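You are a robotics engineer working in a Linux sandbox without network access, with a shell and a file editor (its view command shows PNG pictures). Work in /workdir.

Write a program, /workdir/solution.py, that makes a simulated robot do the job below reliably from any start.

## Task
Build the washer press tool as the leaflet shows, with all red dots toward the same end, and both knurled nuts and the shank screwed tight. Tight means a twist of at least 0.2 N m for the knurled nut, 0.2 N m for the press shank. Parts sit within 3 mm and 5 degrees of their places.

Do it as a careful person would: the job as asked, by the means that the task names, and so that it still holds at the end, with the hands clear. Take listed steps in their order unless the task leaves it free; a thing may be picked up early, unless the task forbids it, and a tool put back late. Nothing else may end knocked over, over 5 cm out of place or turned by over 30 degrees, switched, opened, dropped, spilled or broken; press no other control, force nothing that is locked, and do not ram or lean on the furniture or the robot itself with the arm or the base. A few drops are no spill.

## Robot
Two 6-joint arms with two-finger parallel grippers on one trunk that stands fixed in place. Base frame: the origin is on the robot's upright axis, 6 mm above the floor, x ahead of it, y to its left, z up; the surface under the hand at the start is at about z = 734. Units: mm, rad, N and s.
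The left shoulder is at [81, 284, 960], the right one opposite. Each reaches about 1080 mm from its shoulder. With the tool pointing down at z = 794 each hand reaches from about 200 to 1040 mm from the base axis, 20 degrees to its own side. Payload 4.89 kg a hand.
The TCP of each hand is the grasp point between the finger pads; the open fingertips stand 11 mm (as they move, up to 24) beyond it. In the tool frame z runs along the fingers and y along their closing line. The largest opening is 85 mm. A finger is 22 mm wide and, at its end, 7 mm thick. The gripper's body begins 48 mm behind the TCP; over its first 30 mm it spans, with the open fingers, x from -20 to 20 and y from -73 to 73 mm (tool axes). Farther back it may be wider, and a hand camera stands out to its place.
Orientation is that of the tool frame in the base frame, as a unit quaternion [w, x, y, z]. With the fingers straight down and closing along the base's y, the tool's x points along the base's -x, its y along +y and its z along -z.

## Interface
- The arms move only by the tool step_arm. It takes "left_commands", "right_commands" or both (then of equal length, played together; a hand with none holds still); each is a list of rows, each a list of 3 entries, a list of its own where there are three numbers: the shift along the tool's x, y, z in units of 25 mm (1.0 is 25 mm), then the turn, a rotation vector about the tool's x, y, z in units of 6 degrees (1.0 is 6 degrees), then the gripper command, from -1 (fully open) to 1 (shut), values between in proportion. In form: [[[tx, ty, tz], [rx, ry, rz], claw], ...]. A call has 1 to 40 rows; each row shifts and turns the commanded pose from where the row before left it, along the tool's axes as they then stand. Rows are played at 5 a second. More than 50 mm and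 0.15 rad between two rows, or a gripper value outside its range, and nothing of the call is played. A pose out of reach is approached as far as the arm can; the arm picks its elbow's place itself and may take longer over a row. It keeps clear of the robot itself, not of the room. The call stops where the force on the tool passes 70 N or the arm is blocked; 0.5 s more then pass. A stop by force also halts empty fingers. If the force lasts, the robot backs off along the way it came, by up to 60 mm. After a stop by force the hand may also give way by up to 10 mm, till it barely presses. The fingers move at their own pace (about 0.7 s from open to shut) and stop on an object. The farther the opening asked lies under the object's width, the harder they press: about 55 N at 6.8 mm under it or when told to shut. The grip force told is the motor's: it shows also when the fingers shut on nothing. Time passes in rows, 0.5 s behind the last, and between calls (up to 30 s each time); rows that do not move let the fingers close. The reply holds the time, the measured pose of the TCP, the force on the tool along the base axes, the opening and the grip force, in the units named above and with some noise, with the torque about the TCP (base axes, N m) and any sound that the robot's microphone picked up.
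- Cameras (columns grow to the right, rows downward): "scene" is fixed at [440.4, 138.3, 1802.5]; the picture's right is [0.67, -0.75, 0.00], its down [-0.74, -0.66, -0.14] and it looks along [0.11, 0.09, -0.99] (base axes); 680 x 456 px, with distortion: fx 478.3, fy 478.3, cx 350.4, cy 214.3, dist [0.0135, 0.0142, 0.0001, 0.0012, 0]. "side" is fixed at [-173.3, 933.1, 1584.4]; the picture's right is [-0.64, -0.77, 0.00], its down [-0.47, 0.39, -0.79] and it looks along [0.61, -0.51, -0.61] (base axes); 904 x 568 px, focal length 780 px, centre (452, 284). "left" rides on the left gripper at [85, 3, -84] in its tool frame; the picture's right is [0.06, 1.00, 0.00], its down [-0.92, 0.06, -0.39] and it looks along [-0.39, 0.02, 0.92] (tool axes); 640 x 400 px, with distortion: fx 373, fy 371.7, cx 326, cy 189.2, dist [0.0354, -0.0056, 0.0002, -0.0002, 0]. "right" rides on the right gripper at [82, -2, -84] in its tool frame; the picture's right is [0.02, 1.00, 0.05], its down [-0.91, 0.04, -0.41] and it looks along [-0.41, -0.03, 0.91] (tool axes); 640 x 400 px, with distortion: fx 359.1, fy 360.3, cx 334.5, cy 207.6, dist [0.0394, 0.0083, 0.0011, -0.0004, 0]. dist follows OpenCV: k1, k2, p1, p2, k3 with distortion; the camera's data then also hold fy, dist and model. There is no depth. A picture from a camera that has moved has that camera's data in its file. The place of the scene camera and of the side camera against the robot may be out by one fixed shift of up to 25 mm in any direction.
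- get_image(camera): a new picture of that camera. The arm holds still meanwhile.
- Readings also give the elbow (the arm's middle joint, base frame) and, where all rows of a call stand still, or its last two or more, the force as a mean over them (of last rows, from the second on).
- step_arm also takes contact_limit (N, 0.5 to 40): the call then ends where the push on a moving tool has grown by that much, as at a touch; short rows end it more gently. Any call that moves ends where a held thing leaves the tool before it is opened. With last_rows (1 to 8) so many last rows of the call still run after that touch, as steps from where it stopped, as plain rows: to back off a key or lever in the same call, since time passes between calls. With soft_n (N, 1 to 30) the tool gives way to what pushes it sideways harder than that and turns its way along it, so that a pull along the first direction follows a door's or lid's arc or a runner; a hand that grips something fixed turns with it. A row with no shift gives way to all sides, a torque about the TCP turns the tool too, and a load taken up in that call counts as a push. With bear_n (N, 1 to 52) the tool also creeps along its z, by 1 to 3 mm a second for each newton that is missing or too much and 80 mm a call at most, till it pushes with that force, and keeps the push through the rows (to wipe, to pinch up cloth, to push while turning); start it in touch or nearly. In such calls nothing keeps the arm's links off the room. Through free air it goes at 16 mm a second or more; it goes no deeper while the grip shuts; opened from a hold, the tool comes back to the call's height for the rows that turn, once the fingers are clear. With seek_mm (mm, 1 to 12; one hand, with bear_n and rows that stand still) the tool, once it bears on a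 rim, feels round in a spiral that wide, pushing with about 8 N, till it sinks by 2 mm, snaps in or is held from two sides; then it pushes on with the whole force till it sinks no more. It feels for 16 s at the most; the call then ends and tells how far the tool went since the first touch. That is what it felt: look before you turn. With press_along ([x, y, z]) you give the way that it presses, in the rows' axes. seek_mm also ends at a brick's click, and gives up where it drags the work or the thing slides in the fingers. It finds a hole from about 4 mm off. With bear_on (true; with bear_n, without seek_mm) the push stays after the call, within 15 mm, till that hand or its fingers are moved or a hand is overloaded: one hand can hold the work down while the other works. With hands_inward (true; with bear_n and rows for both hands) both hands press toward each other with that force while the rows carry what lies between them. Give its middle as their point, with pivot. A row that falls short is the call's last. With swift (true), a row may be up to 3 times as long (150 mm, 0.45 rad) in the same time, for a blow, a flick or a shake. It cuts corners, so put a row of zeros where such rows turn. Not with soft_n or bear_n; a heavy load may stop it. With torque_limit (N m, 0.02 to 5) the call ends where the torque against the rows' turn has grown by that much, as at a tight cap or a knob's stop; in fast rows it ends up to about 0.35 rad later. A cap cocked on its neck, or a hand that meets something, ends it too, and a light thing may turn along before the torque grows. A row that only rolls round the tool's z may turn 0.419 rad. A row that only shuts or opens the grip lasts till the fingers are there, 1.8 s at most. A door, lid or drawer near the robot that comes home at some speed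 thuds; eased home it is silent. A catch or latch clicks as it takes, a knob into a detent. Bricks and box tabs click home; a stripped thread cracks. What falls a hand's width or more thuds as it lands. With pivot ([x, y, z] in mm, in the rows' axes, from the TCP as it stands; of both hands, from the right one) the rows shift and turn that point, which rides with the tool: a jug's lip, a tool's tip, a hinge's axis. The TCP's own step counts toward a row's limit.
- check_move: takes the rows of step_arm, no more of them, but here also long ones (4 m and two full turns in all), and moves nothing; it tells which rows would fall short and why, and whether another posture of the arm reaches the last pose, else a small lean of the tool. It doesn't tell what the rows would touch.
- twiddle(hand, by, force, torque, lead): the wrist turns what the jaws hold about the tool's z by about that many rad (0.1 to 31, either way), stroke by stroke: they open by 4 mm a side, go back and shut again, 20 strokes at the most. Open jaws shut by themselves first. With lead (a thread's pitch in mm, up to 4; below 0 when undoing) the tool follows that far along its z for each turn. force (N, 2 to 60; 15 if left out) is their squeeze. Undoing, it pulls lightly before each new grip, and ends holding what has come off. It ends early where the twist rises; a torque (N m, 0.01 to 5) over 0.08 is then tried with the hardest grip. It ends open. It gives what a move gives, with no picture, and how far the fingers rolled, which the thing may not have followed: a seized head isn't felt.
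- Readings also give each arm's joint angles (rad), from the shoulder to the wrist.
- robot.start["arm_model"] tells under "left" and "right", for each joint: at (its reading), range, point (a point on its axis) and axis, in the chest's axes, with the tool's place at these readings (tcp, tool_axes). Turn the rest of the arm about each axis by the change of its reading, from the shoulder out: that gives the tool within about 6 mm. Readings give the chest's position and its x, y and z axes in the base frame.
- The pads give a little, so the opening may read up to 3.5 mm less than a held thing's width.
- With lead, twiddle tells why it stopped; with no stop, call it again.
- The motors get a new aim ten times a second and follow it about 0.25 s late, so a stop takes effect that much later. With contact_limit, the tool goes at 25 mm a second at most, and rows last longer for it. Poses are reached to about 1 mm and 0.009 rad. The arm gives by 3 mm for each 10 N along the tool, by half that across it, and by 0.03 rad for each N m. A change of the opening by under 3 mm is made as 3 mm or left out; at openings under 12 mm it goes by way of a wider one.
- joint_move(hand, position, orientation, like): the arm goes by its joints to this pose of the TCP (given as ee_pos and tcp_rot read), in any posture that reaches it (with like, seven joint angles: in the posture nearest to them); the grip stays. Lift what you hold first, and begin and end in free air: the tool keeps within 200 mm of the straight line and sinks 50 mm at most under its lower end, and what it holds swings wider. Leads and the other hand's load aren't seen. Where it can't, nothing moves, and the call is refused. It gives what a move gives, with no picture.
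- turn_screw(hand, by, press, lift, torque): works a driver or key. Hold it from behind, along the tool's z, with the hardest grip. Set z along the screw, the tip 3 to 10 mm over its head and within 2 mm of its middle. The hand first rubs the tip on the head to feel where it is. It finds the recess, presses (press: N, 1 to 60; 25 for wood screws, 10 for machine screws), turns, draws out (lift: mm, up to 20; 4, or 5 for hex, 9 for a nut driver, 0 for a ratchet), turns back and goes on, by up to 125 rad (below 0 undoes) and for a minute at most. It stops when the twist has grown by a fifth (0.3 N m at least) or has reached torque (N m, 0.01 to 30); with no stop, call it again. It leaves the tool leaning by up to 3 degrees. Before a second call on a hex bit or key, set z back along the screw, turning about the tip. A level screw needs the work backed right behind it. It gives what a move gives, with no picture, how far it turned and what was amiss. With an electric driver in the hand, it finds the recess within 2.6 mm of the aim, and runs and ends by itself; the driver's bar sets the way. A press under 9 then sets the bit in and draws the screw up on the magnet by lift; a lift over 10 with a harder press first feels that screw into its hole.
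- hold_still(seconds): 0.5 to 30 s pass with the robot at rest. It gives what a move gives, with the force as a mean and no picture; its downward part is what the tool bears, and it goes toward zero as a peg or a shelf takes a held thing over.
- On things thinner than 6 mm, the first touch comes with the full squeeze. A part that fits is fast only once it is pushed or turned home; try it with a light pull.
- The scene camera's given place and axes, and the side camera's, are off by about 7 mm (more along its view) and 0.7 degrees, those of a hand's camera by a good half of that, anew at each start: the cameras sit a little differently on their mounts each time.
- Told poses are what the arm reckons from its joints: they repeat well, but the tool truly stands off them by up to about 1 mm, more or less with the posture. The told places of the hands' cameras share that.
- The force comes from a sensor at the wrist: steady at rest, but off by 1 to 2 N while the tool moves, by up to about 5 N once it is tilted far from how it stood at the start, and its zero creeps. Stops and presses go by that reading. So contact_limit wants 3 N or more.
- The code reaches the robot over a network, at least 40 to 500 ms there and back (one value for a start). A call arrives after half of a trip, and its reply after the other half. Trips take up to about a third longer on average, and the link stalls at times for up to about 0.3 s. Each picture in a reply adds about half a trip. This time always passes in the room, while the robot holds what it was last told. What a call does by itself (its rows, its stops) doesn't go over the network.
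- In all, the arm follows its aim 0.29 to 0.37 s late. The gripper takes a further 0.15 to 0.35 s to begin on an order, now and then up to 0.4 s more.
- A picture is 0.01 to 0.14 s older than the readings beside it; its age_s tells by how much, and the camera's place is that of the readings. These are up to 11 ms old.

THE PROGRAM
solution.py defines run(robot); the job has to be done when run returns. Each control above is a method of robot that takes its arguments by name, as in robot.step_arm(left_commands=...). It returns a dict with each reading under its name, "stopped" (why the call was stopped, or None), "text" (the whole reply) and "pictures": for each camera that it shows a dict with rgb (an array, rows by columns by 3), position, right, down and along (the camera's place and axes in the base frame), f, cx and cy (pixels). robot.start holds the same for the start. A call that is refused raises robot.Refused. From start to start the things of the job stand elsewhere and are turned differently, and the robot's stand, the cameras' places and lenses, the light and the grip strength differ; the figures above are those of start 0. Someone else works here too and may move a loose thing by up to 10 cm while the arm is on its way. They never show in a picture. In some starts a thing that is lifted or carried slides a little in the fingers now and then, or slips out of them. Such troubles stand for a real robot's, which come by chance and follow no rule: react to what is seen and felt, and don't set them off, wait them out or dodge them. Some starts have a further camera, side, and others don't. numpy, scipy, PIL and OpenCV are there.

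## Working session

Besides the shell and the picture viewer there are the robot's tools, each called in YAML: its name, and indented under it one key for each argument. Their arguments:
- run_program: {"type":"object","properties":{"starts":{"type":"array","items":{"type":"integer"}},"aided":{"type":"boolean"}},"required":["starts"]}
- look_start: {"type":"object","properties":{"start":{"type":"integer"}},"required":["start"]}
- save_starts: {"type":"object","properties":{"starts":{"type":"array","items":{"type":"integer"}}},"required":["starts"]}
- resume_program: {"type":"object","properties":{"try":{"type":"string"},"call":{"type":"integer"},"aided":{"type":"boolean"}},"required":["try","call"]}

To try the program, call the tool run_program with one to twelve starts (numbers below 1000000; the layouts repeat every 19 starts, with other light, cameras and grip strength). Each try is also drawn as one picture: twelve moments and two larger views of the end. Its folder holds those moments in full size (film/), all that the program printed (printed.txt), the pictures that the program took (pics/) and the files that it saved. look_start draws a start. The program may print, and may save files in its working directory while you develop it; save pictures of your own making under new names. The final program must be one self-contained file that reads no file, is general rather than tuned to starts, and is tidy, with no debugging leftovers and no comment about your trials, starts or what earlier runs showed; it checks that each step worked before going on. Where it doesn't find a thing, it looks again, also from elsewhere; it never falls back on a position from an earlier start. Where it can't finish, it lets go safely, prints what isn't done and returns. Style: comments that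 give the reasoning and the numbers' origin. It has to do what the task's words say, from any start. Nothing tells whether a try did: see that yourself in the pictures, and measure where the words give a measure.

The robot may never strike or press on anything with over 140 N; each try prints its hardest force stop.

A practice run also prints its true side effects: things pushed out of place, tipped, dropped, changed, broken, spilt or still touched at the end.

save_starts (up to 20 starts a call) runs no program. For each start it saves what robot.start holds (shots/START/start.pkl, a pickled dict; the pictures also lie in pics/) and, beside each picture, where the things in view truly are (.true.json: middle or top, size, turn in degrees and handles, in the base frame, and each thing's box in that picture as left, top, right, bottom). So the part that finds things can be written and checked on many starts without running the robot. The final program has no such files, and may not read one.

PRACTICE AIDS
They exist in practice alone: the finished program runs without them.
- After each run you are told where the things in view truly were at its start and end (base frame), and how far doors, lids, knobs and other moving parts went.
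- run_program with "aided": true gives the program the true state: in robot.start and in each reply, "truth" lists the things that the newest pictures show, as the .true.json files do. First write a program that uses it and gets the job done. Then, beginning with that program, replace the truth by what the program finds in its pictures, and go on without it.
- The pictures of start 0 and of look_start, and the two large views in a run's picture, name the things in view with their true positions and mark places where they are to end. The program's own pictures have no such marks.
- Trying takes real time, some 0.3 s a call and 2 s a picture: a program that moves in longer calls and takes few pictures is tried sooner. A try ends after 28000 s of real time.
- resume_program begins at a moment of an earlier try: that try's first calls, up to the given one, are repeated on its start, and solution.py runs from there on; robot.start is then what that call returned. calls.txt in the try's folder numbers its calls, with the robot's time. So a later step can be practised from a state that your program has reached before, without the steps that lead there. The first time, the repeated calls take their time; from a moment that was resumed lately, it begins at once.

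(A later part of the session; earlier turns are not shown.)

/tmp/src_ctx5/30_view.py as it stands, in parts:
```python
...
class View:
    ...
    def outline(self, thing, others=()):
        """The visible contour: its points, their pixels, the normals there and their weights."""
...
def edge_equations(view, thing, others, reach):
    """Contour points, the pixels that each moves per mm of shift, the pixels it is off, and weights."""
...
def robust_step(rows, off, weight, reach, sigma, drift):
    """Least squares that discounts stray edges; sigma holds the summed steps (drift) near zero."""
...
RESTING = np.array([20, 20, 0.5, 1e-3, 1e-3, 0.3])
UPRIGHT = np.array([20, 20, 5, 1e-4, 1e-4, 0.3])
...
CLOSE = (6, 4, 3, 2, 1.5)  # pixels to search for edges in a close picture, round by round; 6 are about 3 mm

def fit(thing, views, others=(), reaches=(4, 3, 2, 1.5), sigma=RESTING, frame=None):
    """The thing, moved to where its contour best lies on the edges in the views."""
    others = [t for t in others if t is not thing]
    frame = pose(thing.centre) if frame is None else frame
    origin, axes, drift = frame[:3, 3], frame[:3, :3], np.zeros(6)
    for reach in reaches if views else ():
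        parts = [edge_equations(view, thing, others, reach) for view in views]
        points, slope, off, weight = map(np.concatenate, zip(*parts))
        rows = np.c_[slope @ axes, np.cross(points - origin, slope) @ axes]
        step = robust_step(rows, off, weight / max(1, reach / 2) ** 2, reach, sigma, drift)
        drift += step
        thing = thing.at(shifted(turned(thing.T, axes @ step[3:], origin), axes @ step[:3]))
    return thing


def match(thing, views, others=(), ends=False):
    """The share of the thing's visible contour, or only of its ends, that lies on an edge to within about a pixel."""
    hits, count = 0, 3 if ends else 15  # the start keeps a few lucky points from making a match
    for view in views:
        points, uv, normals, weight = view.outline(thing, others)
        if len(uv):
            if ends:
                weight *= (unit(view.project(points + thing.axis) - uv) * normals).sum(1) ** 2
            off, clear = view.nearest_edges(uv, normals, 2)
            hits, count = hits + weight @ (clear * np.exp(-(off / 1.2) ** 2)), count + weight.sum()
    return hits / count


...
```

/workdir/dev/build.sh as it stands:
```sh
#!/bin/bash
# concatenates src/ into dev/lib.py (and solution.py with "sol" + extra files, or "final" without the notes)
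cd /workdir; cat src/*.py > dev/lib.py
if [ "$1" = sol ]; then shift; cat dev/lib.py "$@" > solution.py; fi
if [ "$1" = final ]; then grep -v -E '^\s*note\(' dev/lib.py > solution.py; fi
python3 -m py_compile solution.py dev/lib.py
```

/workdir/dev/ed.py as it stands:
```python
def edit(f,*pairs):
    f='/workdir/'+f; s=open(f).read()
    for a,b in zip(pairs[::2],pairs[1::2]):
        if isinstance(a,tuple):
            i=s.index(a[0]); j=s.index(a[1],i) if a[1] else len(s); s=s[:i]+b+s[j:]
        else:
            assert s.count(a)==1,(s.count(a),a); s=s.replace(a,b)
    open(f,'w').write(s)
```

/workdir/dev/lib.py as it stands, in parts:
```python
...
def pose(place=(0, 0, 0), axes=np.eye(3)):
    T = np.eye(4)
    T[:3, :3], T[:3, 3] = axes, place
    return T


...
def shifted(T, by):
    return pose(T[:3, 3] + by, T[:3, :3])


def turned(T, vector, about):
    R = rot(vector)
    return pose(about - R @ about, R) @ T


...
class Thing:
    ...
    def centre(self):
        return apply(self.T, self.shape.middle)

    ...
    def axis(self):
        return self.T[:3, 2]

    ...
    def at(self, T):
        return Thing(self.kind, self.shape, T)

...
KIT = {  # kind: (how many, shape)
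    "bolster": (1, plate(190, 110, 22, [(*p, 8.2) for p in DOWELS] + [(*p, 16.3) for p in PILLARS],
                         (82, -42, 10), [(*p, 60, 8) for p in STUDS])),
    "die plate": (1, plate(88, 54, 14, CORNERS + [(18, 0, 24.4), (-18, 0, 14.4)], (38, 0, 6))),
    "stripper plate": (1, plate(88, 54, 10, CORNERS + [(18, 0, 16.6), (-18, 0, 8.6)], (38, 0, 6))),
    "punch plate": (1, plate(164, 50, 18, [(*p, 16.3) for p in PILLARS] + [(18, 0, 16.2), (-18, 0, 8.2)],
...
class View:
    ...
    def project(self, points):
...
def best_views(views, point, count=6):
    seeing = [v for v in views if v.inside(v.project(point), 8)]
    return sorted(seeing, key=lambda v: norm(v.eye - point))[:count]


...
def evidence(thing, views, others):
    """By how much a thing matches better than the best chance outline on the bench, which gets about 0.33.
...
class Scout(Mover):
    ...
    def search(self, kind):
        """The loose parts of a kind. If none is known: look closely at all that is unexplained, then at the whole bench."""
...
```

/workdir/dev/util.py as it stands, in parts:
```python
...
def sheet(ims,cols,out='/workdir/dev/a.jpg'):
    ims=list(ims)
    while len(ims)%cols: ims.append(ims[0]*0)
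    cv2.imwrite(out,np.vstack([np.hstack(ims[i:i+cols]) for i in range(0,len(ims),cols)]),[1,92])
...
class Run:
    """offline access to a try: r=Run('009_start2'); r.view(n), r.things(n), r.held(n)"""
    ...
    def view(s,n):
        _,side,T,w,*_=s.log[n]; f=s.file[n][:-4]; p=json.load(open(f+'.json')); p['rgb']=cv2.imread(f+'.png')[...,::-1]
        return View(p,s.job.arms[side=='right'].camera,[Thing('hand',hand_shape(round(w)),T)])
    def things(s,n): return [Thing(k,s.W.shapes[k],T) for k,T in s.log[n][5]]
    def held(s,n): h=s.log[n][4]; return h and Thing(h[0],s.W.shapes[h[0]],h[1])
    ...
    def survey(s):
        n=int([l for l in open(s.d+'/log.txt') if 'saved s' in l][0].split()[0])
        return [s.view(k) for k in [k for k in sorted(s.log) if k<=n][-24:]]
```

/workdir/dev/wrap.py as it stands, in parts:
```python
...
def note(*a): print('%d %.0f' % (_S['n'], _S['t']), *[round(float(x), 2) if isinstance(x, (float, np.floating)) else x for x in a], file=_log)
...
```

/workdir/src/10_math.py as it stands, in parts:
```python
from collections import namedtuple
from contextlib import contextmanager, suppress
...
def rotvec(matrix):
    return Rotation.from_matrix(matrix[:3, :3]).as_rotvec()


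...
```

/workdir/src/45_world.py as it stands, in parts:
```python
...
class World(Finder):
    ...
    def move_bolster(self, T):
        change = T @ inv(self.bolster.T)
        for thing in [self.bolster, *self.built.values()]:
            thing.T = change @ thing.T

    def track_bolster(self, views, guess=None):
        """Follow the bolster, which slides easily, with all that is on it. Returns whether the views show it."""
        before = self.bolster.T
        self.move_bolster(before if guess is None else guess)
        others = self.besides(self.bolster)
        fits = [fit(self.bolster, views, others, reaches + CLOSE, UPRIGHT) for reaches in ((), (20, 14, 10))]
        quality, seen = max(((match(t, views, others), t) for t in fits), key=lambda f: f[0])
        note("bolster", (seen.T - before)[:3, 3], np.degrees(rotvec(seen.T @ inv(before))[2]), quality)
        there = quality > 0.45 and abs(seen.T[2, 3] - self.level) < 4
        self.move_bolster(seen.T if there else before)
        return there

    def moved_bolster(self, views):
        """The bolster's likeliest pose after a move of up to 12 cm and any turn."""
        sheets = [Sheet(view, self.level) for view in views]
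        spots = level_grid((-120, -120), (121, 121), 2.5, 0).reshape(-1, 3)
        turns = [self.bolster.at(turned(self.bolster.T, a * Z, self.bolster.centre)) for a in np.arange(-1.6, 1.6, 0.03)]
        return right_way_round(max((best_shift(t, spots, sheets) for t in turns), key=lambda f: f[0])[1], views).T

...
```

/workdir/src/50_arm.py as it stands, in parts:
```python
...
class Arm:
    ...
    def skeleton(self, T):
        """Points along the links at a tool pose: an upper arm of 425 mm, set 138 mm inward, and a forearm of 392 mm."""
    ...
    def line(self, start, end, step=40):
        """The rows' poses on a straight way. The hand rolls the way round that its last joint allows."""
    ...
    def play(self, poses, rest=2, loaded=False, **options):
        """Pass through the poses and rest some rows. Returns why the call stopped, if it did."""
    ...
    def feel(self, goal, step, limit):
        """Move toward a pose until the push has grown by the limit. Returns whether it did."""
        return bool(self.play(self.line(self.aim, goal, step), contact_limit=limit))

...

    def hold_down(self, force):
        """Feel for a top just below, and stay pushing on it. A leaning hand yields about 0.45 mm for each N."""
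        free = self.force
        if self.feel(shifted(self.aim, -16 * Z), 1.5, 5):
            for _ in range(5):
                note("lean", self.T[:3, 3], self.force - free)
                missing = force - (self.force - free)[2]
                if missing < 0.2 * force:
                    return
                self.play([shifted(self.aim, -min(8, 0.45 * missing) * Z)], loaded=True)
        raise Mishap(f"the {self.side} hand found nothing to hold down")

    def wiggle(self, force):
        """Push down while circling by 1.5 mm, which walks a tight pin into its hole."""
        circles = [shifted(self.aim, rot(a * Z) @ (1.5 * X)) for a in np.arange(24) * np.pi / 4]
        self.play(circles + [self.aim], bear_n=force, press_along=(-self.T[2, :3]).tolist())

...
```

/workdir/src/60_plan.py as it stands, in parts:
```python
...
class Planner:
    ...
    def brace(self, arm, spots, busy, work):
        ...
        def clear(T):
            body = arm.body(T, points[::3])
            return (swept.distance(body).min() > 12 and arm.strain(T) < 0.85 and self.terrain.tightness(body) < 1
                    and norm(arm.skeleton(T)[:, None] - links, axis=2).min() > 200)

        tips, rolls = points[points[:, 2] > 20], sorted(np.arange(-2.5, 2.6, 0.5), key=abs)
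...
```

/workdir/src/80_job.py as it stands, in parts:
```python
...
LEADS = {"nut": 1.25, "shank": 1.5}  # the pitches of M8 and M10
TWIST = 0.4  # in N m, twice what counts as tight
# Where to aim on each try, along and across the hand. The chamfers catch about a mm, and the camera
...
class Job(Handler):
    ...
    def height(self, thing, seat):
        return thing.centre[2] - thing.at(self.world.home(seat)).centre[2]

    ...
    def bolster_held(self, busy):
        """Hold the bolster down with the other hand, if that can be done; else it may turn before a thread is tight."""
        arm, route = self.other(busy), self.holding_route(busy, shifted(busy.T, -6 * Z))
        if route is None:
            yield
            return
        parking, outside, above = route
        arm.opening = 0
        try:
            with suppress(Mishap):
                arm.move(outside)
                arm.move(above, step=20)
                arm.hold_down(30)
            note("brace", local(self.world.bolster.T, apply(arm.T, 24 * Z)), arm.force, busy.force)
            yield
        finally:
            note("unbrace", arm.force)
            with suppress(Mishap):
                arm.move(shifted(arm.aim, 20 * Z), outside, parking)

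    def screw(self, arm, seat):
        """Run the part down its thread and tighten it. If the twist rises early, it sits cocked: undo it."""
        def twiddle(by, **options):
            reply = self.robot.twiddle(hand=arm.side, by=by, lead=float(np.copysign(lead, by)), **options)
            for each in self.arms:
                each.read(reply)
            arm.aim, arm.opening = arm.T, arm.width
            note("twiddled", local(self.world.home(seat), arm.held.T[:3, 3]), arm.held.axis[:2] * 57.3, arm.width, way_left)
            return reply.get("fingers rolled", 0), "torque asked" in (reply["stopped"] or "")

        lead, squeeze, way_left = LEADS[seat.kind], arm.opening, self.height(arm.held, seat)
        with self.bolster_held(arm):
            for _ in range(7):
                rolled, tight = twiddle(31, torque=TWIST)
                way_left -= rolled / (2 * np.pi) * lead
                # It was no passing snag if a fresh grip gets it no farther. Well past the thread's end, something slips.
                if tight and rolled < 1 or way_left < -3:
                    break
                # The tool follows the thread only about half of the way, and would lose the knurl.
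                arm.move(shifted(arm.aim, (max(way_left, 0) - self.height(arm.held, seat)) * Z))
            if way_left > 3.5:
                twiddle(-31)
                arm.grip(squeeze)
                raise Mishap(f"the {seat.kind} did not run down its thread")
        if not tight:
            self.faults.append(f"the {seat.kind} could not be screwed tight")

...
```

```bash
cd /workdir && cp -r src /tmp/src_ctx6 && cat > dev/e.py <<'EOF'
from ed import edit
edit('src/30_view.py',
('def fit(thing, views','def match('),
'''def fit(thing, views, others=(), reaches=(4, 3, 2, 1.5), sigma=RESTING, frame=None, riders=()):
    """The thing, moved to where its contour and those of its riders best lie on the edges in the views."""
    group = [thing, *riders]
    others = [t for t in others if t not in group]
    frame = pose(thing.centre) if frame is None else frame
    origin, axes, drift = frame[:3, 3], frame[:3, :3], np.zeros(6)
    for reach in reaches if views else ():
        parts = [edge_equations(view, t, others + group, reach) for view in views for t in group]
        points, slope, off, weight = map(np.concatenate, zip(*parts))
        rows = np.c_[slope @ axes, np.cross(points - origin, slope) @ axes]
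        step = robust_step(rows, off, weight / max(1, reach / 2) ** 2, reach, sigma, drift)
        drift += step
        group = [t.at(shifted(turned(t.T, axes @ step[3:], origin), axes @ step[:3])) for t in group]
    return group[0]


''')
EOF
cd dev && python3 e.py && ./build.sh && cat > t15.py <<'EOF'
from util import *
import sys,re
for name in sys.argv[1:]:
    r=Run(name); W=r.W; print(name)
    for n in sorted(r.log):
        h=r.held(n)
        if not h or h.kind not in ('large punch','small punch','backing plate','shank'): continue
        T=r.things(n); b=T[0]
        if norm((h.centre-b.centre)[:2])>40: continue
        v=r.view(n); v.hands.append(h); others=T[1:]
        riders=[t for t in others if t.kind in('pillar','punch plate') and norm((t.centre-b.centre)[:2])<80]
        o='%d %-14s vis %3.0f'%(n,h.kind,len(v.outline(b,T)[0])*b.shape.spacing)
        for rd,re_,sg in (((),(),UPRIGHT),((),(20,14,10),UPRIGHT),(riders,(),UPRIGHT),(riders,(20,14,10),UPRIGHT)):
            f=fit(b,[v],others,re_+CLOSE,sg,riders=rd); o+=' | %s %.2f'%(((f.T-b.T)[:3,3]@b.T[:3,:3]).round(1),match(f,[v],others))
        print(o)
EOF
OMP_NUM_THREADS=1 timeout 500 python3 t15.py 021_start58 021_start44 021_start49 021_start50 021_start57 021_start59 021_start66 021_start71 021_start73 021_start75
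```

```text
021_start58
627 large punch    vis 330 | [-0.6 -0.3  0.5] 0.64 | [-15.6  -3.  -15.4] 0.67 | [-0.2  0.   0.4] 0.57 | [-0.2  0.   0.4] 0.57
643 large punch    vis 330 | [-1.2  0.8  0.1] 0.64 | [-15.1  -1.7 -14.6] 0.67 | [-0.4  1.   0.6] 0.60 | [-0.5  1.   0.5] 0.60
653 large punch    vis 336 | [-1.1  0.4 -0. ] 0.65 | [-10.4  -1.2  -9.4] 0.66 | [-0.5  0.6  0.1] 0.61 | [-0.5  0.6  0.1] 0.61
670 large punch    vis 330 | [-1.4  0.2 -0.2] 0.65 | [-14.7  -2.1 -14.2] 0.66 | [-0.5  0.4  0.2] 0.60 | [-0.5  0.4  0.2] 0.60
681 large punch    vis 330 | [-1.1  0.6 -0.2] 0.64 | [-12.3  -1.3 -11.6] 0.66 | [-0.6  0.8 -0.2] 0.61 | [-0.6  0.8 -0.2] 0.61
699 large punch    vis 330 | [-1.3  0.3 -0.1] 0.65 | [-15.8  -2.3 -15.5] 0.67 | [-0.6  0.5  0.1] 0.62 | [-0.5  0.5  0.1] 0.62
710 large punch    vis 330 | [-1.2  0.4  0.1] 0.65 | [-12.5  -1.6 -11.6] 0.66 | [-0.7  0.6 -0.2] 0.61 | [-0.7  0.6 -0.2] 0.60
727 large punch    vis 330 | [-1.2  0.3  0.1] 0.65 | [-15.5  -2.3 -15.1] 0.67 | [-0.6  0.5  0.1] 0.62 | [-0.6  0.5  0.1] 0.62
738 large punch    vis 330 | [-1.4  0.2  0.3] 0.64 | [-12.   -1.7 -10.6] 0.66 | [-0.8  0.4  0.2] 0.62 | [-0.8  0.4  0.2] 0.62
756 large punch    vis 330 | [-1.3  0.1  0. ] 0.65 | [-15.8  -2.5 -15.3] 0.68 | [-0.8  0.3  0.1] 0.62 | [-0.8  0.3  0.1] 0.62
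766 large punch    vis 330 | [-1.2  0.3  0.2] 0.64 | [-12.7  -1.8 -11.6] 0.66 | [-0.9  0.5 -0.1] 0.61 | [-0.9  0.5 -0.1] 0.60
021_start44
578 large punch    vis 708 | [-0.2  0.1  1.7] 0.72 | [-0.2  0.1  1.7] 0.72 | [-0.2  0.1  1.5] 0.72 | [-0.2  0.1  1.5] 0.72
603 small punch    vis 348 | [-0.  -0.   0.2] 0.63 | [-0.  -0.   0.2] 0.63 | [ 0.2 -0.1  0.1] 0.62 | [ 0.2 -0.1  0.1] 0.62
628 backing plate  vis 264 | [0.  0.4 0. ] 0.60 | [0.  0.4 0. ] 0.60 | [ 0.7  0.3 -0.1] 0.56 | [ 0.7  0.3 -0.1] 0.56
813 shank          vis 612 | [-0.3  0.1 -0.9] 0.59 | [-0.3  0.1 -0.9] 0.58 | [-0.1  0.  -1. ] 0.59 | [-0.1  0.  -1.1] 0.58
021_start49
528 large punch    vis 582 | [-1.  -1.2 -1.6] 0.77 | [-1.  -1.2 -1.7] 0.77 | [-0.9 -1.  -1.8] 0.74 | [-0.9 -1.  -1.8] 0.74
552 small punch    vis 390 | [ 0.4  0.1 -0.3] 0.71 | [ 0.3  0.1 -0.3] 0.71 | [ 0.1  0.2 -0.6] 0.70 | [ 0.1  0.2 -0.6] 0.70
578 backing plate  vis 222 | [ 4.8  0.1 -0.1] 0.66 | [ 4.8  0.1 -0.1] 0.66 | [-0.7  0.  -0.3] 0.61 | [-0.7  0.  -0.3] 0.61
660 shank          vis 600 | [ 0.1 -0.5 -0.3] 0.73 | [ 0.1 -0.5 -0.3] 0.73 | [ 0.2 -0.5 -0.6] 0.72 | [ 0.2 -0.5 -0.6] 0.72
021_start50
564 large punch    vis 582 | [ 0.4  0.1 -0. ] 0.73 | [ 0.4  0.1 -0. ] 0.73 | [ 0.5 -0.2  0. ] 0.69 | [ 0.5 -0.2  0. ] 0.68
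592 small punch    vis 576 | [-0.3 -0.2  0.9] 0.72 | [-0.3 -0.2  0.9] 0.72 | [-0.1 -0.3  0.2] 0.69 | [-0.1 -0.3  0.2] 0.69
618 backing plate  vis 384 | [ 0.2  0.1 -0.9] 0.67 | [ 0.2  0.1 -0.9] 0.67 | [ 0.2  0.1 -1.3] 0.66 | [ 0.2  0.1 -1.3] 0.66
664 shank          vis 564 | [ 0.  -0.4  0.2] 0.73 | [ 0.  -0.4  0.1] 0.73 | [ 0.6 -0.4 -0.3] 0.69 | [ 0.6 -0.4 -0.3] 0.69
021_start57
616 large punch    vis 744 | [-0.   0.5 -1.3] 0.74 | [-0.   0.5 -1.4] 0.74 | [-0.   0.6 -1.4] 0.72 | [-0.   0.6 -1.4] 0.72
641 small punch    vis 498 | [-0.1 -0.1 -0.4] 0.75 | [-0.1 -0.1 -0.4] 0.75 | [-0.7 -0.2 -0.6] 0.72 | [-0.7 -0.2 -0.6] 0.72
665 backing plate  vis 474 | [0.2 0.  1.8] 0.72 | [0.2 0.  1.8] 0.72 | [ 0.2 -0.1  2. ] 0.71 | [ 0.2 -0.1  2. ] 0.71
725 shank          vis 582 | [-0.6  0.7 -0.6] 0.67 | [-0.6  0.7 -0.6] 0.67 | [-0.5  0.9 -0.6] 0.63 | [-0.5  0.9 -0.6] 0.63
021_start59
563 large punch    vis 516 | [-0.3  0.2  0.1] 0.69 | [  4.9  -4.4 -11.4] 0.34 | [-0.2  0.5  0.4] 0.63 | [-0.2  0.5  0.4] 0.63
587 small punch    vis 624 | [ 0.6 -0.5  1. ] 0.70 | [ 0.6 -0.5  1.1] 0.69 | [ 0.7 -0.3  0.9] 0.67 | [ 0.7 -0.3  0.9] 0.67
615 backing plate  vis 408 | [-0.6  0.1 -1.3] 0.64 | [-0.6  0.1 -1.3] 0.64 | [-0.5  0.1 -1.2] 0.63 | [-0.5  0.2 -1.2] 0.63
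664 shank          vis 606 | [-0.2 -0.1 -0.2] 0.63 | [-0.2 -0.1 -0.2] 0.63 | [-0.  -0.1 -0.4] 0.63 | [-0.  -0.1 -0.4] 0.64
021_start66
557 large punch    vis 672 | [0.2 0.2 0.2] 0.67 | [0.2 0.2 0.2] 0.67 | [ 0.2 -0.  -1.3] 0.61 | [ 0.2 -0.  -1.3] 0.61
584 small punch    vis 480 | [-0. -0. -0.] 0.70 | [-0. -0. -0.] 0.70 | [ 0.5 -0.2 -0.1] 0.64 | [ 0.5 -0.2 -0.1] 0.64
607 backing plate  vis 540 | [-0.4  0.  -0.1] 0.70 | [-0.4  0.  -0.1] 0.70 | [-0.4 -0.1 -0.4] 0.68 | [-0.5 -0.1 -0.4] 0.68
679 shank          vis 438 | [-0.1 -0.1 -0.1] 0.72 | [-0.1 -0.1 -0. ] 0.72 | [-0.1 -0.3 -0.6] 0.69 | [-0.1 -0.3 -0.6] 0.69
021_start71
742 large punch    vis 102 | [ 0.6 -0.1 -0.1] 0.36 | [ 0.6 -0.1 -0.1] 0.36 | [-1.2  0.  -0.6] 0.31 | [-1.2  0.  -0.6] 0.32
775 small punch    vis 336 | [-0.  -0.   0.7] 0.66 | [ 0.  -0.   0.7] 0.66 | [-1.  -0.   0.5] 0.63 | [-1.  -0.   0.5] 0.63
801 backing plate  vis 432 | [-0.3  0.5 -0.2] 0.69 | [-0.3  0.5 -0.3] 0.69 | [-0.5  0.5 -0.1] 0.69 | [-0.5  0.5 -0.1] 0.69
866 shank          vis 600 | [-0.1 -0.1  0.6] 0.58 | [-0.1 -0.1  0.6] 0.57 | [0.3 0.1 0.3] 0.52 | [0.3 0.1 0.3] 0.52
021_start73
617 large punch    vis 354 | [ 0.8  0.6 -0.9] 0.62 | [ 0.8  0.6 -0.9] 0.62 | [ 1.2  0.6 -1.1] 0.60 | [ 1.2  0.6 -1.1] 0.60
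642 small punch    vis 276 | [-0.3  0.   0.3] 0.58 | [-0.3  0.   0.4] 0.58 | [-0.6  0.  -0.6] 0.52 | [-0.6  0.  -0.6] 0.52
646 small punch    vis 276 | [-0.3  0.1  0.1] 0.60 | [-0.3  0.1  0.1] 0.60 | [-0.5  0.1 -0.3] 0.58 | [-0.5  0.1 -0.3] 0.57
671 backing plate  vis 288 | [-0.  -0.6  0.6] 0.62 | [-0.  -0.6  0.6] 0.62 | [-1.6 -0.6  0.6] 0.62 | [-1.6 -0.6  0.6] 0.62
724 shank          vis 612 | [-0.1 -0.5  0.2] 0.73 | [-0.1 -0.5  0.2] 0.73 | [-0.2 -0.5 -0.1] 0.73 | [-0.2 -0.5 -0.1] 0.73
021_start75
580 large punch    vis 558 | [-0.7  0.5 -0.2] 0.77 | [-0.7  0.5 -0.2] 0.76 | [ 0.4  1.1 -0.1] 0.49 | [ 0.4  1.1 -0.2] 0.49
605 small punch    vis 456 | [-0.1 -0.3 -0.2] 0.73 | [-0.1 -0.3 -0.2] 0.73 | [-0.4  0.  -0.3] 0.64 | [-0.4  0.  -0.3] 0.64
629 backing plate  vis 288 | [ 0.3 -0.5 -0.2] 0.65 | [ 0.3 -0.5 -0.2] 0.65 | [ 0.3 -0.4 -0. ] 0.64 | [ 0.3 -0.4  0. ] 0.64
681 shank          vis 492 | [0.1 0.3 0.1] 0.76 | [0.1 0.3 0.1] 0.75 | [ 0.2  0.3 -0.1] 0.74 | [ 0.2  0.3 -0.1] 0.74
```

```bash
cd /workdir && cp /tmp/src_ctx6/30_view.py src/ && grep -h -E "twiddle" runs/021_start67/log.txt | cut -c1-330 | head -30; echo; grep -h -E "twiddle" runs/021_start66/log.txt | cut -c1-330 | head -16; echo;  grep -h -E "twiddle" runs/021_start50/log.txt | cut -c1-330 | head -6
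```

```text
356 807   # twiddle {'hand': 'right', 'by': 31, 'lead': 1.25, 'torque': 0.4} | fingers rolled: 16.232 strokes: 6
356 807 twiddled [-0.61 -0.68  3.14] [ 0.3  -0.06] 31.2 5.84
358 871   # twiddle {'hand': 'right', 'by': 31, 'lead': 1.25, 'torque': 0.4} | fingers rolled: 12.566 strokes: 6
358 871 twiddled [-0.46 -1.11  0.44] [-0.43 -0.55] 31.2 2.61
360 937   # twiddle {'hand': 'right', 'by': 31, 'lead': 1.25, 'torque': 0.4} | fingers rolled: 6.842 strokes: 8
360 937 twiddled [-0.41 -1.28  0.04] [ 0.36 -0.06] 31.2 0.11
362 1000   # twiddle {'hand': 'right', 'by': 31, 'lead': 1.25, 'torque': 0.4} | fingers rolled: 7.819 strokes: 6
362 1000 twiddled [-0.08  0.5  -2.06] [ 0.04 -0.05] 30.8 -1.25
364 1030   # twiddle {'hand': 'right', 'by': 31, 'lead': 1.25, 'torque': 0.4} | fingers rolled: 2.618 strokes: 4 stopped: the twist at the wrist rose to the torque asked for
364 1030 twiddled [-0.35  0.3   0.34] [-0.05  0.07] 31.2 -2.81
419 1222   # twiddle {'hand': 'left', 'by': 31, 'lead': 1.25, 'torque': 0.4} | fingers rolled: 16.232 strokes: 6
419 1222 twiddled [ 0.69 -1.57  3.1 ] [0.37 0.61] 31.2 4.99
421 1286   # twiddle {'hand': 'left', 'by': 31, 'lead': 1.25, 'torque': 0.4} | fingers rolled: 12.549 strokes: 6
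421 1286 twiddled [-0.98 -0.39  0.62] [1.08 0.37] 31.2 1.77
423 1313   # twiddle {'hand': 'left', 'by': 31, 'lead': 1.25, 'torque': 0.4} | fingers rolled: 1.309 strokes: 3 stopped: the twist at the wrist rose to the torque asked for
423 1313 twiddled [-0.58  0.45  0.6 ] [1.09 0.53] 31.2 -0.73
425 1343   # twiddle {'hand': 'left', 'by': 31, 'lead': 1.25, 'torque': 0.4} | fingers rolled: 3.107 strokes: 4 stopped: the twist at the wrist rose to the torque asked for
425 1343 twiddled [-0.67  0.46 -0.1 ] [0.8 0.4] 31.2 -0.99
427 1373   # twiddle {'hand': 'left', 'by': 31, 'lead': 1.25, 'torque': 0.4} | fingers rolled: 3.107 strokes: 4 stopped: the twist at the wrist rose to the torque asked for
427 1373 twiddled [-0.8   0.62 -0.1 ] [0.6  0.58] 31.2 -1.61
429 1450   # twiddle {'hand': 'left', 'by': 31, 'lead': 1.25, 'torque': 0.4} | fingers rolled: 12.06 strokes: 9
429 1450 twiddled [-0.77 -0.39 -1.6 ] [0.28 0.6 ] 31.2 -2.23
719 2158   # twiddle {'hand': 'right', 'by': 31, 'lead': 1.5, 'torque': 0.4} | the left forearm leant on something, up to 22 N hardest press of base, trunk or arm so far: 75 N stops so far: 2 fingers rolled: 16.232 strokes: 6
719 2158 twiddled [-0.08  0.05  3.65] [-0.04 -0.31] 35.3 5.05
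721 2207   # twiddle {'hand': 'right', 'by': 31, 'lead': 1.5, 'torque': 0.4} | the left forearm leant on something, up to 20 N hardest press of base, trunk or arm so far: 75 N stops so far: 2 fingers rolled: 6.754 strokes: 5 stopped: the twist at the wrist rose to the torque asked for
721 2207 twiddled [-0.07  0.67  0.05] [-0.44 -0.16] 35.3 1.17
723 2223   # twiddle {'hand': 'right', 'by': 31, 'lead': 1.5, 'torque': 0.4} | the left forearm leant on something, up to 20 N hardest press of base, trunk or arm so far: 75 N stops so far: 2 fingers rolled: 0.367 strokes: 2 stopped: the twist at the wrist rose to the torque asked for
723 2223 twiddled [0.69 0.21 0.05] [-0.66  0.13] 35.3 -0.44

337 714   # twiddle {'hand': 'right', 'by': 31, 'lead': 1.25, 'torque': 0.4} | fingers rolled: 16.232 strokes: 6
337 714 twiddled [ 0.04 -0.16  1.41] [-0.04  0.62] 31.2 6.31
339 797   # twiddle {'hand': 'right', 'by': 31, 'lead': 1.25, 'torque': 0.4} | fingers rolled: 13.369 strokes: 8 stopped: the twist at the wrist rose to the torque asked for
339 797 twiddled [0.57 0.32 1.61] [-0.49  0.46] 30.4 3.08
341 850   # twiddle {'hand': 'right', 'by': 31, 'lead': 1.25, 'torque': 0.4} | fingers rolled: 6.667 strokes: 6 stopped: the twist at the wrist rose to the torque asked for
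341 850 twiddled [ 0.34 -1.07  1.21] [-0.34  0.53] 31.2 0.42
343 883   # twiddle {'hand': 'right', 'by': 31, 'lead': 1.25, 'torque': 0.4} | fingers rolled: 2.635 strokes: 4 stopped: it turns too hard, or the strokes slip, at about 0.38 N m
343 883 twiddled [ 0.45 -1.29 -0.39] [-0.16  0.54] 30.4 -0.91
345 929   # twiddle {'hand': 'right', 'by': 31, 'lead': 1.25, 'torque': 0.4} | fingers rolled: 2.478 strokes: 6 stopped: the twist at the wrist rose to the torque asked for
345 929 twiddled [ 0.18 -1.    0.11] [-0.59  0.48] 31.7 -1.43
347 974   # twiddle {'hand': 'right', 'by': 31, 'lead': 1.25, 'torque': 0.4} | fingers rolled: 2.304 strokes: 6 stopped: the twist at the wrist rose to the torque asked for
347 974 twiddled [ 0.13 -1.54 -0.29] [-0.82  0.07] 31.7 -1.92
349 1048   # twiddle {'hand': 'right', 'by': 31, 'lead': 1.25, 'torque': 0.4} | fingers rolled: 9.111 strokes: 9 stopped: the twist at the wrist rose to the torque asked for
349 1048 twiddled [ 0.02 -1.31 -0.78] [-1.29  0.11] 31.7 -2.38
384 1189   # twiddle {'hand': 'right', 'by': 31, 'lead': 1.25, 'torque': 0.4} | fingers rolled: 16.057 strokes: 6
384 1189 twiddled [ 2.96 -1.17  5.14] [-0.71 -0.42] 31.2 5.75

342 819   # twiddle {'hand': 'right', 'by': 31, 'lead': 1.25, 'torque': 0.4} | fingers rolled: 16.057 strokes: 6
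342 819 twiddled [-0.42 -0.04  5.5 ] [ 0.32 -0.07] 31.3 7.7
344 887   # twiddle {'hand': 'right', 'by': 31, 'lead': 1.25, 'torque': 0.4} | fingers rolled: 15.708 strokes: 6
344 887 twiddled [-0.74 -0.67  2.8 ] [ 0.32 -0.07] 31.3 4.5
346 936   # twiddle {'hand': 'right', 'by': 31, 'lead': 1.25, 'torque': 0.4} | fingers rolled: 6.615 strokes: 5 stopped: the twist at the wrist rose to the torque asked for
346 936 twiddled [-1.2   0.06 -0.  ] [ 0.72 -0.23] 30.8 1.38
```

```bash
cd /workdir && for s in 44 49 50 57 58 59 66 67 71 73 75; do echo "== $s"; grep -h -E " lean \[|brace" runs/021_start$s/log.txt | awk '{$1="";$2="";print}' | sed -e 's/\[[^]]* \([0-9.]*\) *\] \[/z\1 [/' | tr -s ' ' | tr '\n' ';' | cut -c1-700; echo; done
```

```text
== 44
 lean z786.8 [-0.3 -0.4 0.5]; lean z786.6 [-3.5 -0.3 16. ]; lean z786.6 [-6.7 0.1 28.1]; brace z29.63 [-8.6 0.3 28.5] [-0.8 0. 2.2]; unbrace [-5.7 -0.5 28.6]; lean z787.4 [0. 0.5 0.5]; lean z787.2 [-1.8 1.5 20. ]; lean z787.2 [-2.8 2.4 29.7]; brace z32.02 [-4.6 3.7 30.9] [-0.4 0.7 2. ]; unbrace [-3.4 3.1 33.2]; lean z [-0.1 -0.5 1.3]; lean z786.8 [-3.4 0.3 16.8]; lean z786.7 [-5.9 0.1 29.2]; brace z29.86 [-7.4 0. 29.1] [-0.3 -1.1 -1.4]; unbrace [-6.6 -0.4 28.9];

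== 49
 lean z797.3 [ 0.3 -1. 0.7]; lean z797.1 [-3.6 -0.2 16.8]; lean z797.1 [-5.4 -0.4 29.2]; brace z31.19 [-4. -0.3 29.5] [-0.4 -0.6 -0.8]; unbrace [ 1.9 -1.2 28. ]; lean z [0.1 0.4 0.7]; lean z796.9 [-4. -2.3 19.5]; lean z796.8 [-5.4 -1.6 32.1]; brace z29.64 [-4.1 -2.2 30.7] [ 1.7 -2.2 -0.2]; unbrace [ 1.2 -0.9 29.7]; lean z797.5 [ 0.8 -0.6 1.3]; lean z797.4 [-2.3 0.1 17.8]; lean z797.3 [-3.9 0.1 28.6]; brace z31.08 [-3.1 1. 28.6] [-0.4 -0.6 0. ]; unbrace [ 4.7 3.1 26. ];

== 50
 lean z780.9 [-0.4 -0.6 1.1]; lean z780.8 [-4.8 -2.3 18.7]; lean z780.6 [-7. -2.6 30.1]; brace z26.73 [-8.2 -0.3 32.9] [-0.5 0. 0. ]; unbrace [-3. 1.1 31.7]; lean z782.5 [-0.1 0.8 1.2]; lean z782.4 [-3.3 -0.7 16.1]; lean z782.3 [-5.3 -3.4 27.6]; brace z [-5.7 -3.2 27.9] [0.4 0.2 0. ]; unbrace [-0.7 0.4 26.4]; lean z782.2 [0.1 0.9 0.9]; lean z782.1 [-3.4 -0.5 15.9]; lean z [-5.8 -1.1 26.9]; brace z28.58 [-6.2 -1.6 28. ] [ 1.2 -0.6 -2.4]; unbrace [-5.8 -0.3 27.7];

== 57
 lean z782.2 [-0.1 0.1 1.2]; lean z782.1 [-4.4 -0.3 19.7]; lean z [-6.7 -1.1 31.3]; brace z31.16 [-7.6 -1.2 30.7] [1.9 1.3 1.6]; unbrace [-6.7 -1. 30.7]; lean z781.3 [0.2 0.7 0.7]; lean z781.2 [-3.9 -0.8 18. ]; lean z781.1 [-5.8 -0.7 28.6]; brace z [-6. -2.5 28.2] [-0.4 0.4 -2.5]; unbrace [-4.2 -2.3 28.1]; lean z [-0.4 0.4 0.5]; lean z781.9 [-2.2 -1. 21.9]; lean z781.8 [-3.3 -1.7 32.3]; brace z30.99 [-4.7 -1.3 31.8] [-0.4 0.6 0.5]; unbrace [-3.8 -0.5 31.5];

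== 58
 lean z792.5 [ 0.4 -0.4 1.3]; lean z792.4 [-3.1 -0.3 15.6]; lean z792.3 [-5.4 -0.3 26.8]; brace z30.48 [-5.1 0.2 27.5] [-0.6 -0.9 2.3]; unbrace [-2.6 1.4 29.3]; lean z793.3 [-0.1 0.5 0.5]; lean z793.2 [-4. 0.6 16.7]; lean z793.1 [-7.1 0.8 29. ]; brace z30.03 [-7. -1.3 30.9] [ 1.3 -0.2 2.9]; unbrace [-3.9 -1. 30.3];

== 59
 lean z788.5 [0.1 0. 1.1]; lean z788.4 [-3.1 1.3 16.2]; lean z788.3 [-5. 1.1 28.3]; brace z29.12 [-3.8 2.4 28.3] [-1.5 -1.3 0.2]; unbrace [-2.1 2.3 28. ]; lean z788.6 [0.3 0.9 0.3]; lean z788.5 [-2.7 0.5 17.8]; lean z788.4 [-4.1 0.6 28.7]; brace z30.23 [-5.9 1.4 28. ] [-1.4 -0.3 -1. ]; unbrace [-4.6 1. 27.6]; lean z784.9 [0.3 0. 1.3]; lean z784.7 [-0.1 -0.7 15.6]; lean z784.5 [-5.6 -0.5 28.4]; brace z26.21 [-8. 0.3 27.2] [-0.3 -0.1 -0.3]; unbrace [-4.3 0.5 26.6];

== 66
 lean z [ 0.7 -0.7 1.1]; lean z788.7 [-1.6 -0.2 15.9]; lean z788.5 [-3.6 0.5 27.5]; brace z30.23 [-2.9 1.9 27.7] [-1.2 0.1 -0.3]; unbrace [ 2.2 -0.3 27.4]; lean z791.8 [ 0.6 -0.8 1. ]; lean z791.7 [-1.7 0.8 15.2]; lean z791.5 [-2.6 1.9 27.3]; brace z30.26 [-1.4 3.4 27.1] [-0.7 0.3 2. ]; unbrace [-0.5 2.8 26.8]; lean z786.6 [ 0.1 -0.4 0.9]; lean z786.5 [-2.6 0.2 14.1]; lean z786.4 [-4.9 0.7 26.2]; brace z27.88 [-3.2 1.8 26.8] [ 0.6 2.9 -1.8]; unbrace [-0.8 1. 27.3];

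== 67
 lean z789.2 [ 0.7 -0.9 1.2]; lean z788.6 [-4. -0.2 14.7]; lean z788.2 [-7.8 0.6 28.1]; brace z29.63 [-7. 4.4 30.5] [ 0.1 -1. 0.3]; unbrace [-0.6 2.8 28.9]; lean z790.4 [0.1 0.9 0.2]; lean z790.2 [-3.5 0.5 16.9]; lean z790.1 [-5.5 0.8 31. ]; brace z26.84 [-5.7 0.3 32.6] [-0.4 0.5 0.2]; unbrace [-4.2 0.2 31.7]; lean z783.7 [-0.1 -1.2 0.2]; lean z783.5 [-0.9 0.3 16.2]; lean z783.5 [-3.5 4.2 20.4]; lean z783.5 [-6. 7.6 21.2]; lean z785.2 [0.7 0.7 0. ]; brace z32.37 [ 4.1 5.1 -1.7] [0.9 0.2 0. ]; unbrace [ 3.6 4.9 -1.3];

== 71
 lean z778.5 [ 0.3 -0.1 0.8]; lean z778.3 [-4.3 -0.3 17.3]; lean z778.3 [-6.7 -1.3 30. ]; brace z30.75 [-7. -4.2 30. ] [0.3 0.1 0.8]; unbrace [-1.4 -3.1 28.1]; lean z778.3 [1. 0.6 0.4]; lean z778.2 [-1.7 -0.4 15.1]; lean z778.1 [-4.8 -1.4 29.1]; brace z29.57 [-3.4 -1.7 28.8] [-0.9 -0.7 0.2]; unbrace [ 1.3 -0.8 28.5]; lean z778.2 [-0.1 0.3 0.9]; lean z778.1 [-3. -1.2 16.5]; lean z [-5.3 -1.4 28.4]; brace z29.49 [-3.6 -1.5 28.6] [ 0.1 -1. 0.6]; unbrace [-3.9 1.1 27.3];

== 73
 lean z781.8 [ 1.1 -0.2 0.7]; lean z781.7 [-2.8 -0.2 15. ]; lean z781.6 [-5.5 -0.3 27.7]; brace z30.37 [-6.5 -0.7 28.6] [0.8 1.6 0.5]; unbrace [-4.1 -1.1 28.5]; lean z782.1 [0.6 0. 0.8]; lean z [-2.4 0.2 15.7]; lean z781.9 [-7.7 -1.3 26.7]; brace z [-8.1 0.8 28.6] [ 1.6 -0.6 0.6]; unbrace [-4. 2.3 30.1]; lean z778.2 [ 0.4 0.4 -0.1]; lean z [-3.1 0.3 13.1]; lean z777.9 [-6.4 0. 25.2]; brace z25.04 [-6. 2.3 28.8] [ 0.1 1.5 -1.1]; unbrace [-3.2 3.2 28.4];

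== 75
 lean z [0.7 0.1 0.7]; lean z786.9 [-1.9 0.2 15.9]; lean z786.8 [-4.5 0.1 27.1]; brace z31.07 [-6.1 2.3 28.2] [1.3 1.1 1.3]; unbrace [-3.7 2.1 27.4]; lean z786.6 [ 0.3 -0.3 0.1]; lean z786.5 [-3.3 -0.4 15.3]; lean z786.4 [-5.2 -0.3 26.4]; brace z30.63 [-4.3 -0.6 27.7] [ 2.3 1.9 -0.6]; unbrace [-1.7 -1.6 28.8]; lean z786.5 [ 0.9 -0.4 0.1]; lean z786.3 [-3. -1. 15.5]; lean z786.2 [-5.5 -1.3 29.1]; brace z30.61 [-4.6 -0.9 30. ] [ 1.4 0.6 -1.1]; unbrace [-2.8 -0.6 29.6];
```

```bash
cd /workdir && cat > dev/e.py <<'EOF'
from ed import edit
edit('src/10_math.py','from collections import namedtuple','import re\nfrom collections import namedtuple')
edit('src/45_world.py',
('        fits = [fit(self.bolster, views, others, reaches + CLOSE','    def moved_bolster'),
'''        best, T = 0.41, before
        for reaches in (CLOSE, (20, 14, 10) + CLOSE):
            seen = fit(self.bolster, views, others, reaches, UPRIGHT)
            quality = match(seen, views, others)
            note("bolster", (seen.T - before)[:3, 3], np.degrees(rotvec(seen.T @ inv(before))[2]), quality) if reaches == CLOSE or quality > best + 0.04 else 0
            # Where few edges show, a fit can slide along the line of sight, and then leaves the bench.
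            if quality > best + 0.04 and abs(seen.T[2, 3] - self.level) < 4:
                best, T = quality, seen.T
        self.move_bolster(T)
        return T is not before

''')
edit('src/50_arm.py',
('    def hold_down(self, force):','    def wiggle'),
'''    def hold_down(self):
        """Feel for a top just below, and stay pushing on it with about 28 N: a leaning hand yields 0.45 mm for each."""
        if self.feel(shifted(self.aim, -16 * Z), 1.5, 5):
            self.play(self.line(self.aim, shifted(self.aim, -13 * Z), 4), loaded=True)

''')
edit('src/60_plan.py',
'''                    and norm(arm.skeleton(T)[:, None] - links, axis=2).min() > 200)''',
'''                    and norm(arm.skeleton(T)[:, None] - links, axis=2).min() > 200
                    and arm.skeleton(T)[:, 2].min() > self.terrain.level + 115)  # the links sink as the hand pushes''')
edit('src/80_job.py',
'TWIST = 0.4  # in N m, twice what counts as tight','TWIST = 0.35  # in N m: well over the 0.2 that count as tight, and about where worn pads slip on a nut',
'arm.hold_down(30)','arm.hold_down()',
('            return reply.get("fingers rolled", 0)','                # The tool follows'),
'''            why = reply["stopped"] or ""
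            slip = re.search(r"([\\d.]+) N m", why)
            return reply.get("fingers rolled", 0), TWIST if "torque asked" in why else float(slip[1]) if slip else 0

        lead, squeeze, way_left, stalls = LEADS[seat.kind], arm.opening, self.height(arm.held, seat), 0
        with self.bolster_held(arm):
            for _ in range(7):
                rolled, twist = twiddle(31, force=30, torque=TWIST)  # a lighter squeeze may slip before the twist is felt
                way_left -= rolled / (2 * np.pi) * lead
                stalls += twist > 0.75 * TWIST
                # It was no passing snag if a fresh grip gets it little farther. Well past the thread's end, something slips.
                if stalls > 1 and twist and rolled < 4 or way_left < -3:
                    break
''',
'        if not tight:','        if not stalls:')
EOF
cd dev && python3 e.py && ./build.sh && (OMP_NUM_THREADS=1 timeout 550 python3 t14.py 0 1 2 3 4 5 6 7 8 9 > /tmp/a.txt & OMP_NUM_THREADS=1 timeout 550 python3 t14.py 10 11 12 13 14 15 16 17 18 > /tmp/b.txt; wait; cat /tmp/a.txt /tmp/b.txt); cat /workdir/runs/*/log.txt | grep -h "# twiddle" | grep -o "stopped: .*" | sed 's/[0-9.]\+/N/g' | sort | uniq -c
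```

```text
0 nut  r:138/43 direct 1s | nut  l:134/43 r:84/60 RELAY 1s | shank  l:95/43 r:94/43 RELAY 0s | 
1 nut  r:136/43 direct 1s | nut  l:134/43 RELAY 1s | shank  l:95/43 r:94/43 RELAY 0s | 
2 nut  r:136/43 direct 1s | nut  l:134/43 RELAY 1s | shank  l:95/43 r:95/43 RELAY 0s | 
3 nut  r:126/43 direct 1s | nut  l:126/43 RELAY 1s | shank  l:88/43 r:88/43 RELAY 0s | 
4 nut  r:135/43 direct 1s | nut  l:135/43 RELAY 1s | shank  l:95/43 r:95/43 RELAY 0s | 
5 nut  r:126/43 direct 1s | nut  l:125/43 RELAY 1s | shank  l:93/43 r:92/43 RELAY 0s | 
6 nut  r:136/43 direct 1s | nut  l:134/43 RELAY 1s | shank  l:96/43 r:96/43 RELAY 0s | 
7 nut  r:137/43 direct 1s | nut  l:134/43 direct 0s | shank  l:94/43 RELAY 0s | 
8 nut  r:137/43 direct 1s | nut  l:134/43 RELAY 0s | shank  l:94/43 RELAY 0s | 
9 nut  r:108/60 direct 1s | nut  r:125/52 direct 0s | shank  r:84/43 RELAY 0s | 
10 nut  r:126/52 direct 1s | nut  l:123/43 RELAY 1s | shank  l:87/43 r:94/52 RELAY 0s | 
11 nut  r:138/43 direct 1s | nut  l:135/43 direct 1s | shank  l:95/43 r:95/43 RELAY 0s | 
12 nut  r:123/43 direct 1s | nut  l:120/43 direct 1s | shank  l:85/43 r:85/43 RELAY 0s | 
13 nut  r:120/52 direct 1s | nut  l:121/43 RELAY 1s | shank  l:84/43 r:84/43 RELAY 0s | 
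14 nut  r:136/43 direct 1s | nut  l:134/43 direct 0s | shank  l:99/43 RELAY 0s | 
15 nut  r:126/43 direct 1s | nut  l:125/43 RELAY 1s | shank  l:87/43 r:87/43 RELAY 0s | 
16 nut  r:135/43 direct 1s | nut  l:133/43 RELAY 0s | shank  l:98/43 RELAY 0s | 
17 nut  r:135/43 RELAY 0s | nut  l:136/43 RELAY 1s | shank  r:95/43 RELAY 0s | 
18 nut  r:136/43 direct 1s | nut  l:135/43 direct 0s | shank  l:101/52 r:95/43 RELAY 0s | 
      3 stopped: it turns too hard, or the strokes slip, at about N N m
      1 stopped: the force on the tool passed its limit at N N (the readings are from after the stop); the commanded pose is now the measured one fingers rolled: N strokes: N
    138 stopped: the twist at the wrist rose to the torque asked for
```

```bash
cd /workdir && head -50 runs/021_start60/log.txt | cut -c1-170
```

```text
89 132 bolster [-0.35  0.19 -0.83] 0.02 0.53
89 132 found dowel socket [ 862.56 -343.6   738.82] [-0. -0.  1.] 0.19
89 132 found nut [ 776.77 -346.83  749.89] [ 0. -0.  1.] 0.19
89 132 found pillar socket [ 793.36 -246.97  754.98] [ 0. -0.  1.] 0.18
89 132 found pillar [ 804.31 -227.04  796.88] [-0.  0.  1.] 0.17
89 132 found dowel socket [ 585.3  -221.31  749.77] [0. 0. 1.] 0.17
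89 132 found large socket [ 809.53 -320.89  753.56] [-0. -0.  1.] 0.15
89 132 found small socket [ 743.16 -335.22  753.46] [-0. -0.  1.] 0.15
89 132 found pillar [ 754.43 -184.44  796.41] [-0.  0.  1.] 0.12
89 132 found pillar socket [ 782.08 -187.95  755.27] [ 0. -0.  1.] 0.16
89 132 found nut [ 593.87 -269.25  749.53] [-0.  0.  1.] 0.12
89 132 found shank [ 667.48 -422.99  743.42] [-0.98 -0.21  0.  ] 0.11
89 132 found large punch [890.04 261.43 750.2 ] [0.77 0.12 0.62] 0.11
89 132 found dowel [ 588.27 -204.88  765.58] [-0. -0.  1.] 0.09
89 132 found dowel [ 758.33 -312.23  765.75] [ 0. -0.  1.] 0.07
89 132 sweep: missing ['small punch']
89 132 saved s cpu 346.81 wall min 14.4
93 171 measure dowel [-0.72 -0.37 -0.96] [0.48]
93 171 take dowel left cost 0.01 at [ 587.55 -205.25  764.62] tilt 0.0 lean 0.0
96 175 last look [0.33 0.15 0.01] 0.46
98 180 gripped -0.05 [ 0.1  0.1 -0.1]
99 180 load [ 0.09  0.12 49.27] [-0.35 -0.19  0.  ] 0.34
102 186 load now [-0.02 -0.11  0.03] -0.09 0.41
102 186 bolster [1.22 0.04 0.57] -0.29 0.7
105 190 above [-0.22 -0.54 15.43] entry 11.62 [ 0.3  0.4 -0.2]
107 194 end [0.32 0.34 2.23] [-2.5  1.2 10.6]
113 206 press [-0.24 -0.23  2.9 ]
114 209 pressed [-0.04 -0.23 -0.5 ] [-0.4  0.  24.6]
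121 220 bolster [ 0.16 -0.1   0.08] -0.03 0.74
121 220 measure dowel [-0.15 -0.09 -0.25] [0.55 0.56 0.3  0.4  0.4 ]
121 220 SEATED dowel [-0.15 -0.09 -0.25] [ 0.01  0.   -0.  ] 0.55
121 220 saved 0 cpu 347.91 wall min 15.28
126 232 measure dowel [-0.74 -1.36 -0.07] [0.43]
126 232 take dowel right cost 0.01 at [ 757.59 -313.59  765.68] tilt 0.0 lean 0.0
130 237 last look [-0.05  0.05 -0.01] 0.31
132 241 gripped 4.25 [-0.6 -0.6  0. ]
132 241 MISHAP the fingers closed to 12 mm, which is not the dowel's width
138 251 measure dowel [ 0.23  0.32 -0.05] [0.46]
138 251 take dowel right cost 0.08 at [ 757.82 -313.27  765.63] tilt 0.0 lean 0.0
143 257 last look [ 1.06 -0.63 -0.01] 0.32
145 261 gripped 4.25 [-0.7 -0.3 -0.4]
145 261 MISHAP the fingers closed to 12 mm, which is not the dowel's width
151 270 measure dowel [-0.45 -0.01  0.27] [0.43]
151 270 take dowel right cost 0.09 at [ 757.37 -313.28  765.9 ] tilt 0.0 lean 0.0
154 274 last look [ 0.1  -0.36  0.01] 0.37
156 279 gripped 4.25 [-1.  -0.7  0.1]
156 279 MISHAP the fingers closed to 12 mm, which is not the dowel's width
162 287 measure dowel [0.09 0.43 0.6 ] [0.4]
162 287 take dowel right cost 0.16 at [ 757.46 -312.84  766.51] tilt 0.0 lean 0.0
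167 294 last look [-0.05  0.35  0.  ] 0.36
```

```bash
cd /workdir/dev && cat > t.py <<'EOF'
from util import *
r=Run('021_start60','s'); W=r.W; V=r.survey()
ims=[]
for p in ([758,-313,765],[575,-261,750]):
    p=np.array(p,float)
    for v in best_views(V,p)[:4]:
        u=v.project(p); im=cv2.getRectSubPix(np.ascontiguousarray(v.rgb[...,::-1]),(110,110),tuple(map(float,u))); ims.append(cv2.resize(im,None,fx=3,fy=3,interpolation=cv2.INTER_CUBIC)[::-1,::-1].copy())
p=np.array([758,-313,765.])
for n in (124,126,130,138):
    n=min(r.log,key=lambda m:abs(m-n)); v=r.view(n);u=v.project(p); im=cv2.getRectSubPix(np.ascontiguousarray(v.rgb[...,::-1]),(165,165),tuple(map(float,u))); ims.append(cv2.resize(im,None,fx=2,fy=2,interpolation=cv2.INTER_CUBIC)[::-1,::-1].copy())
sheet(ims,4)
print(W.scale,W.level)
for t in W.things:
    if t.kind in KIT: print(t.kind,t.centre.round(),t.axis.round(2),round(evidence(t,best_views(V,t.centre),W.things),2))
    else: print(t.kind,t.centre.round(),t.shape.size.round())
EOF
OMP_NUM_THREADS=1 timeout 300 python3 t.py; ls ../runs/021_start60/
```

```text
0.9687493073042636 731.8735565978149
bolster [690.  71. 760.] [-0.  0.  1.] 0.2
leaflet [1035.   86.  853.] [160. 452. 330.]
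board [ 698. -276.  738.] [276. 216.  12.]
board [583. 296. 738.] [282. 218.  12.]
stripper plate [605. 240. 756.] [-0.  0.  1.] 0.4
punch plate [720. 311. 763.] [-0.02 -0.01  1.  ] 0.39
die plate [594. 351. 757.] [ 0. -0.  1.] 0.35
backing plate [542. 448. 739.] [-0.   -0.01  1.  ] 0.33
small ring [ 855. -127.  738.] [ 0. -0.  1.] 0.32
spring [818. -74. 760.] [ 0. -0.  1.] 0.29
large ring [ 881. -274.  738.] [-0.  0.  1.] 0.27
spring [ 729. -236.  772.] [ 0. -0.  1.] 0.23
dowel socket [ 863. -344.  739.] [-0. -0.  1.] 0.19
nut [ 777. -347.  750.] [ 0. -0.  1.] 0.2
pillar socket [ 793. -247.  755.] [ 0. -0.  1.] 0.18
pillar [ 804. -227.  797.] [-0.  0.  1.] 0.17
dowel socket [ 585. -221.  750.] [0. 0. 1.] 0.18
large socket [ 810. -321.  754.] [-0. -0.  1.] 0.15
small socket [ 743. -335.  753.] [-0. -0.  1.] 0.15
strip guide [535. 237. 754.] [-0. -0.  1.] 0.4
strip guide [486. 233. 755.] [ 0. -0.  1.] 0.34
pillar [ 754. -184.  796.] [-0.  0.  1.] 0.12
pillar socket [ 782. -188.  755.] [ 0. -0.  1.] 0.16
nut [ 594. -269.  750.] [-0.  0.  1.] 0.12
shank [ 667. -423.  743.] [-0.98 -0.21  0.  ] 0.11
large punch [890. 261. 750.] [0.77 0.12 0.62] 0.11
dowel [ 588. -205.  766.] [-0. -0.  1.] 0.09
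dowel [ 758. -312.  766.] [ 0. -0.  1.] 0.07
calls.txt
film
film.png
log.txt
pics
printed.txt
solution.py
state_0.pkl
state_end.pkl
state_s.pkl
views.pkl
```

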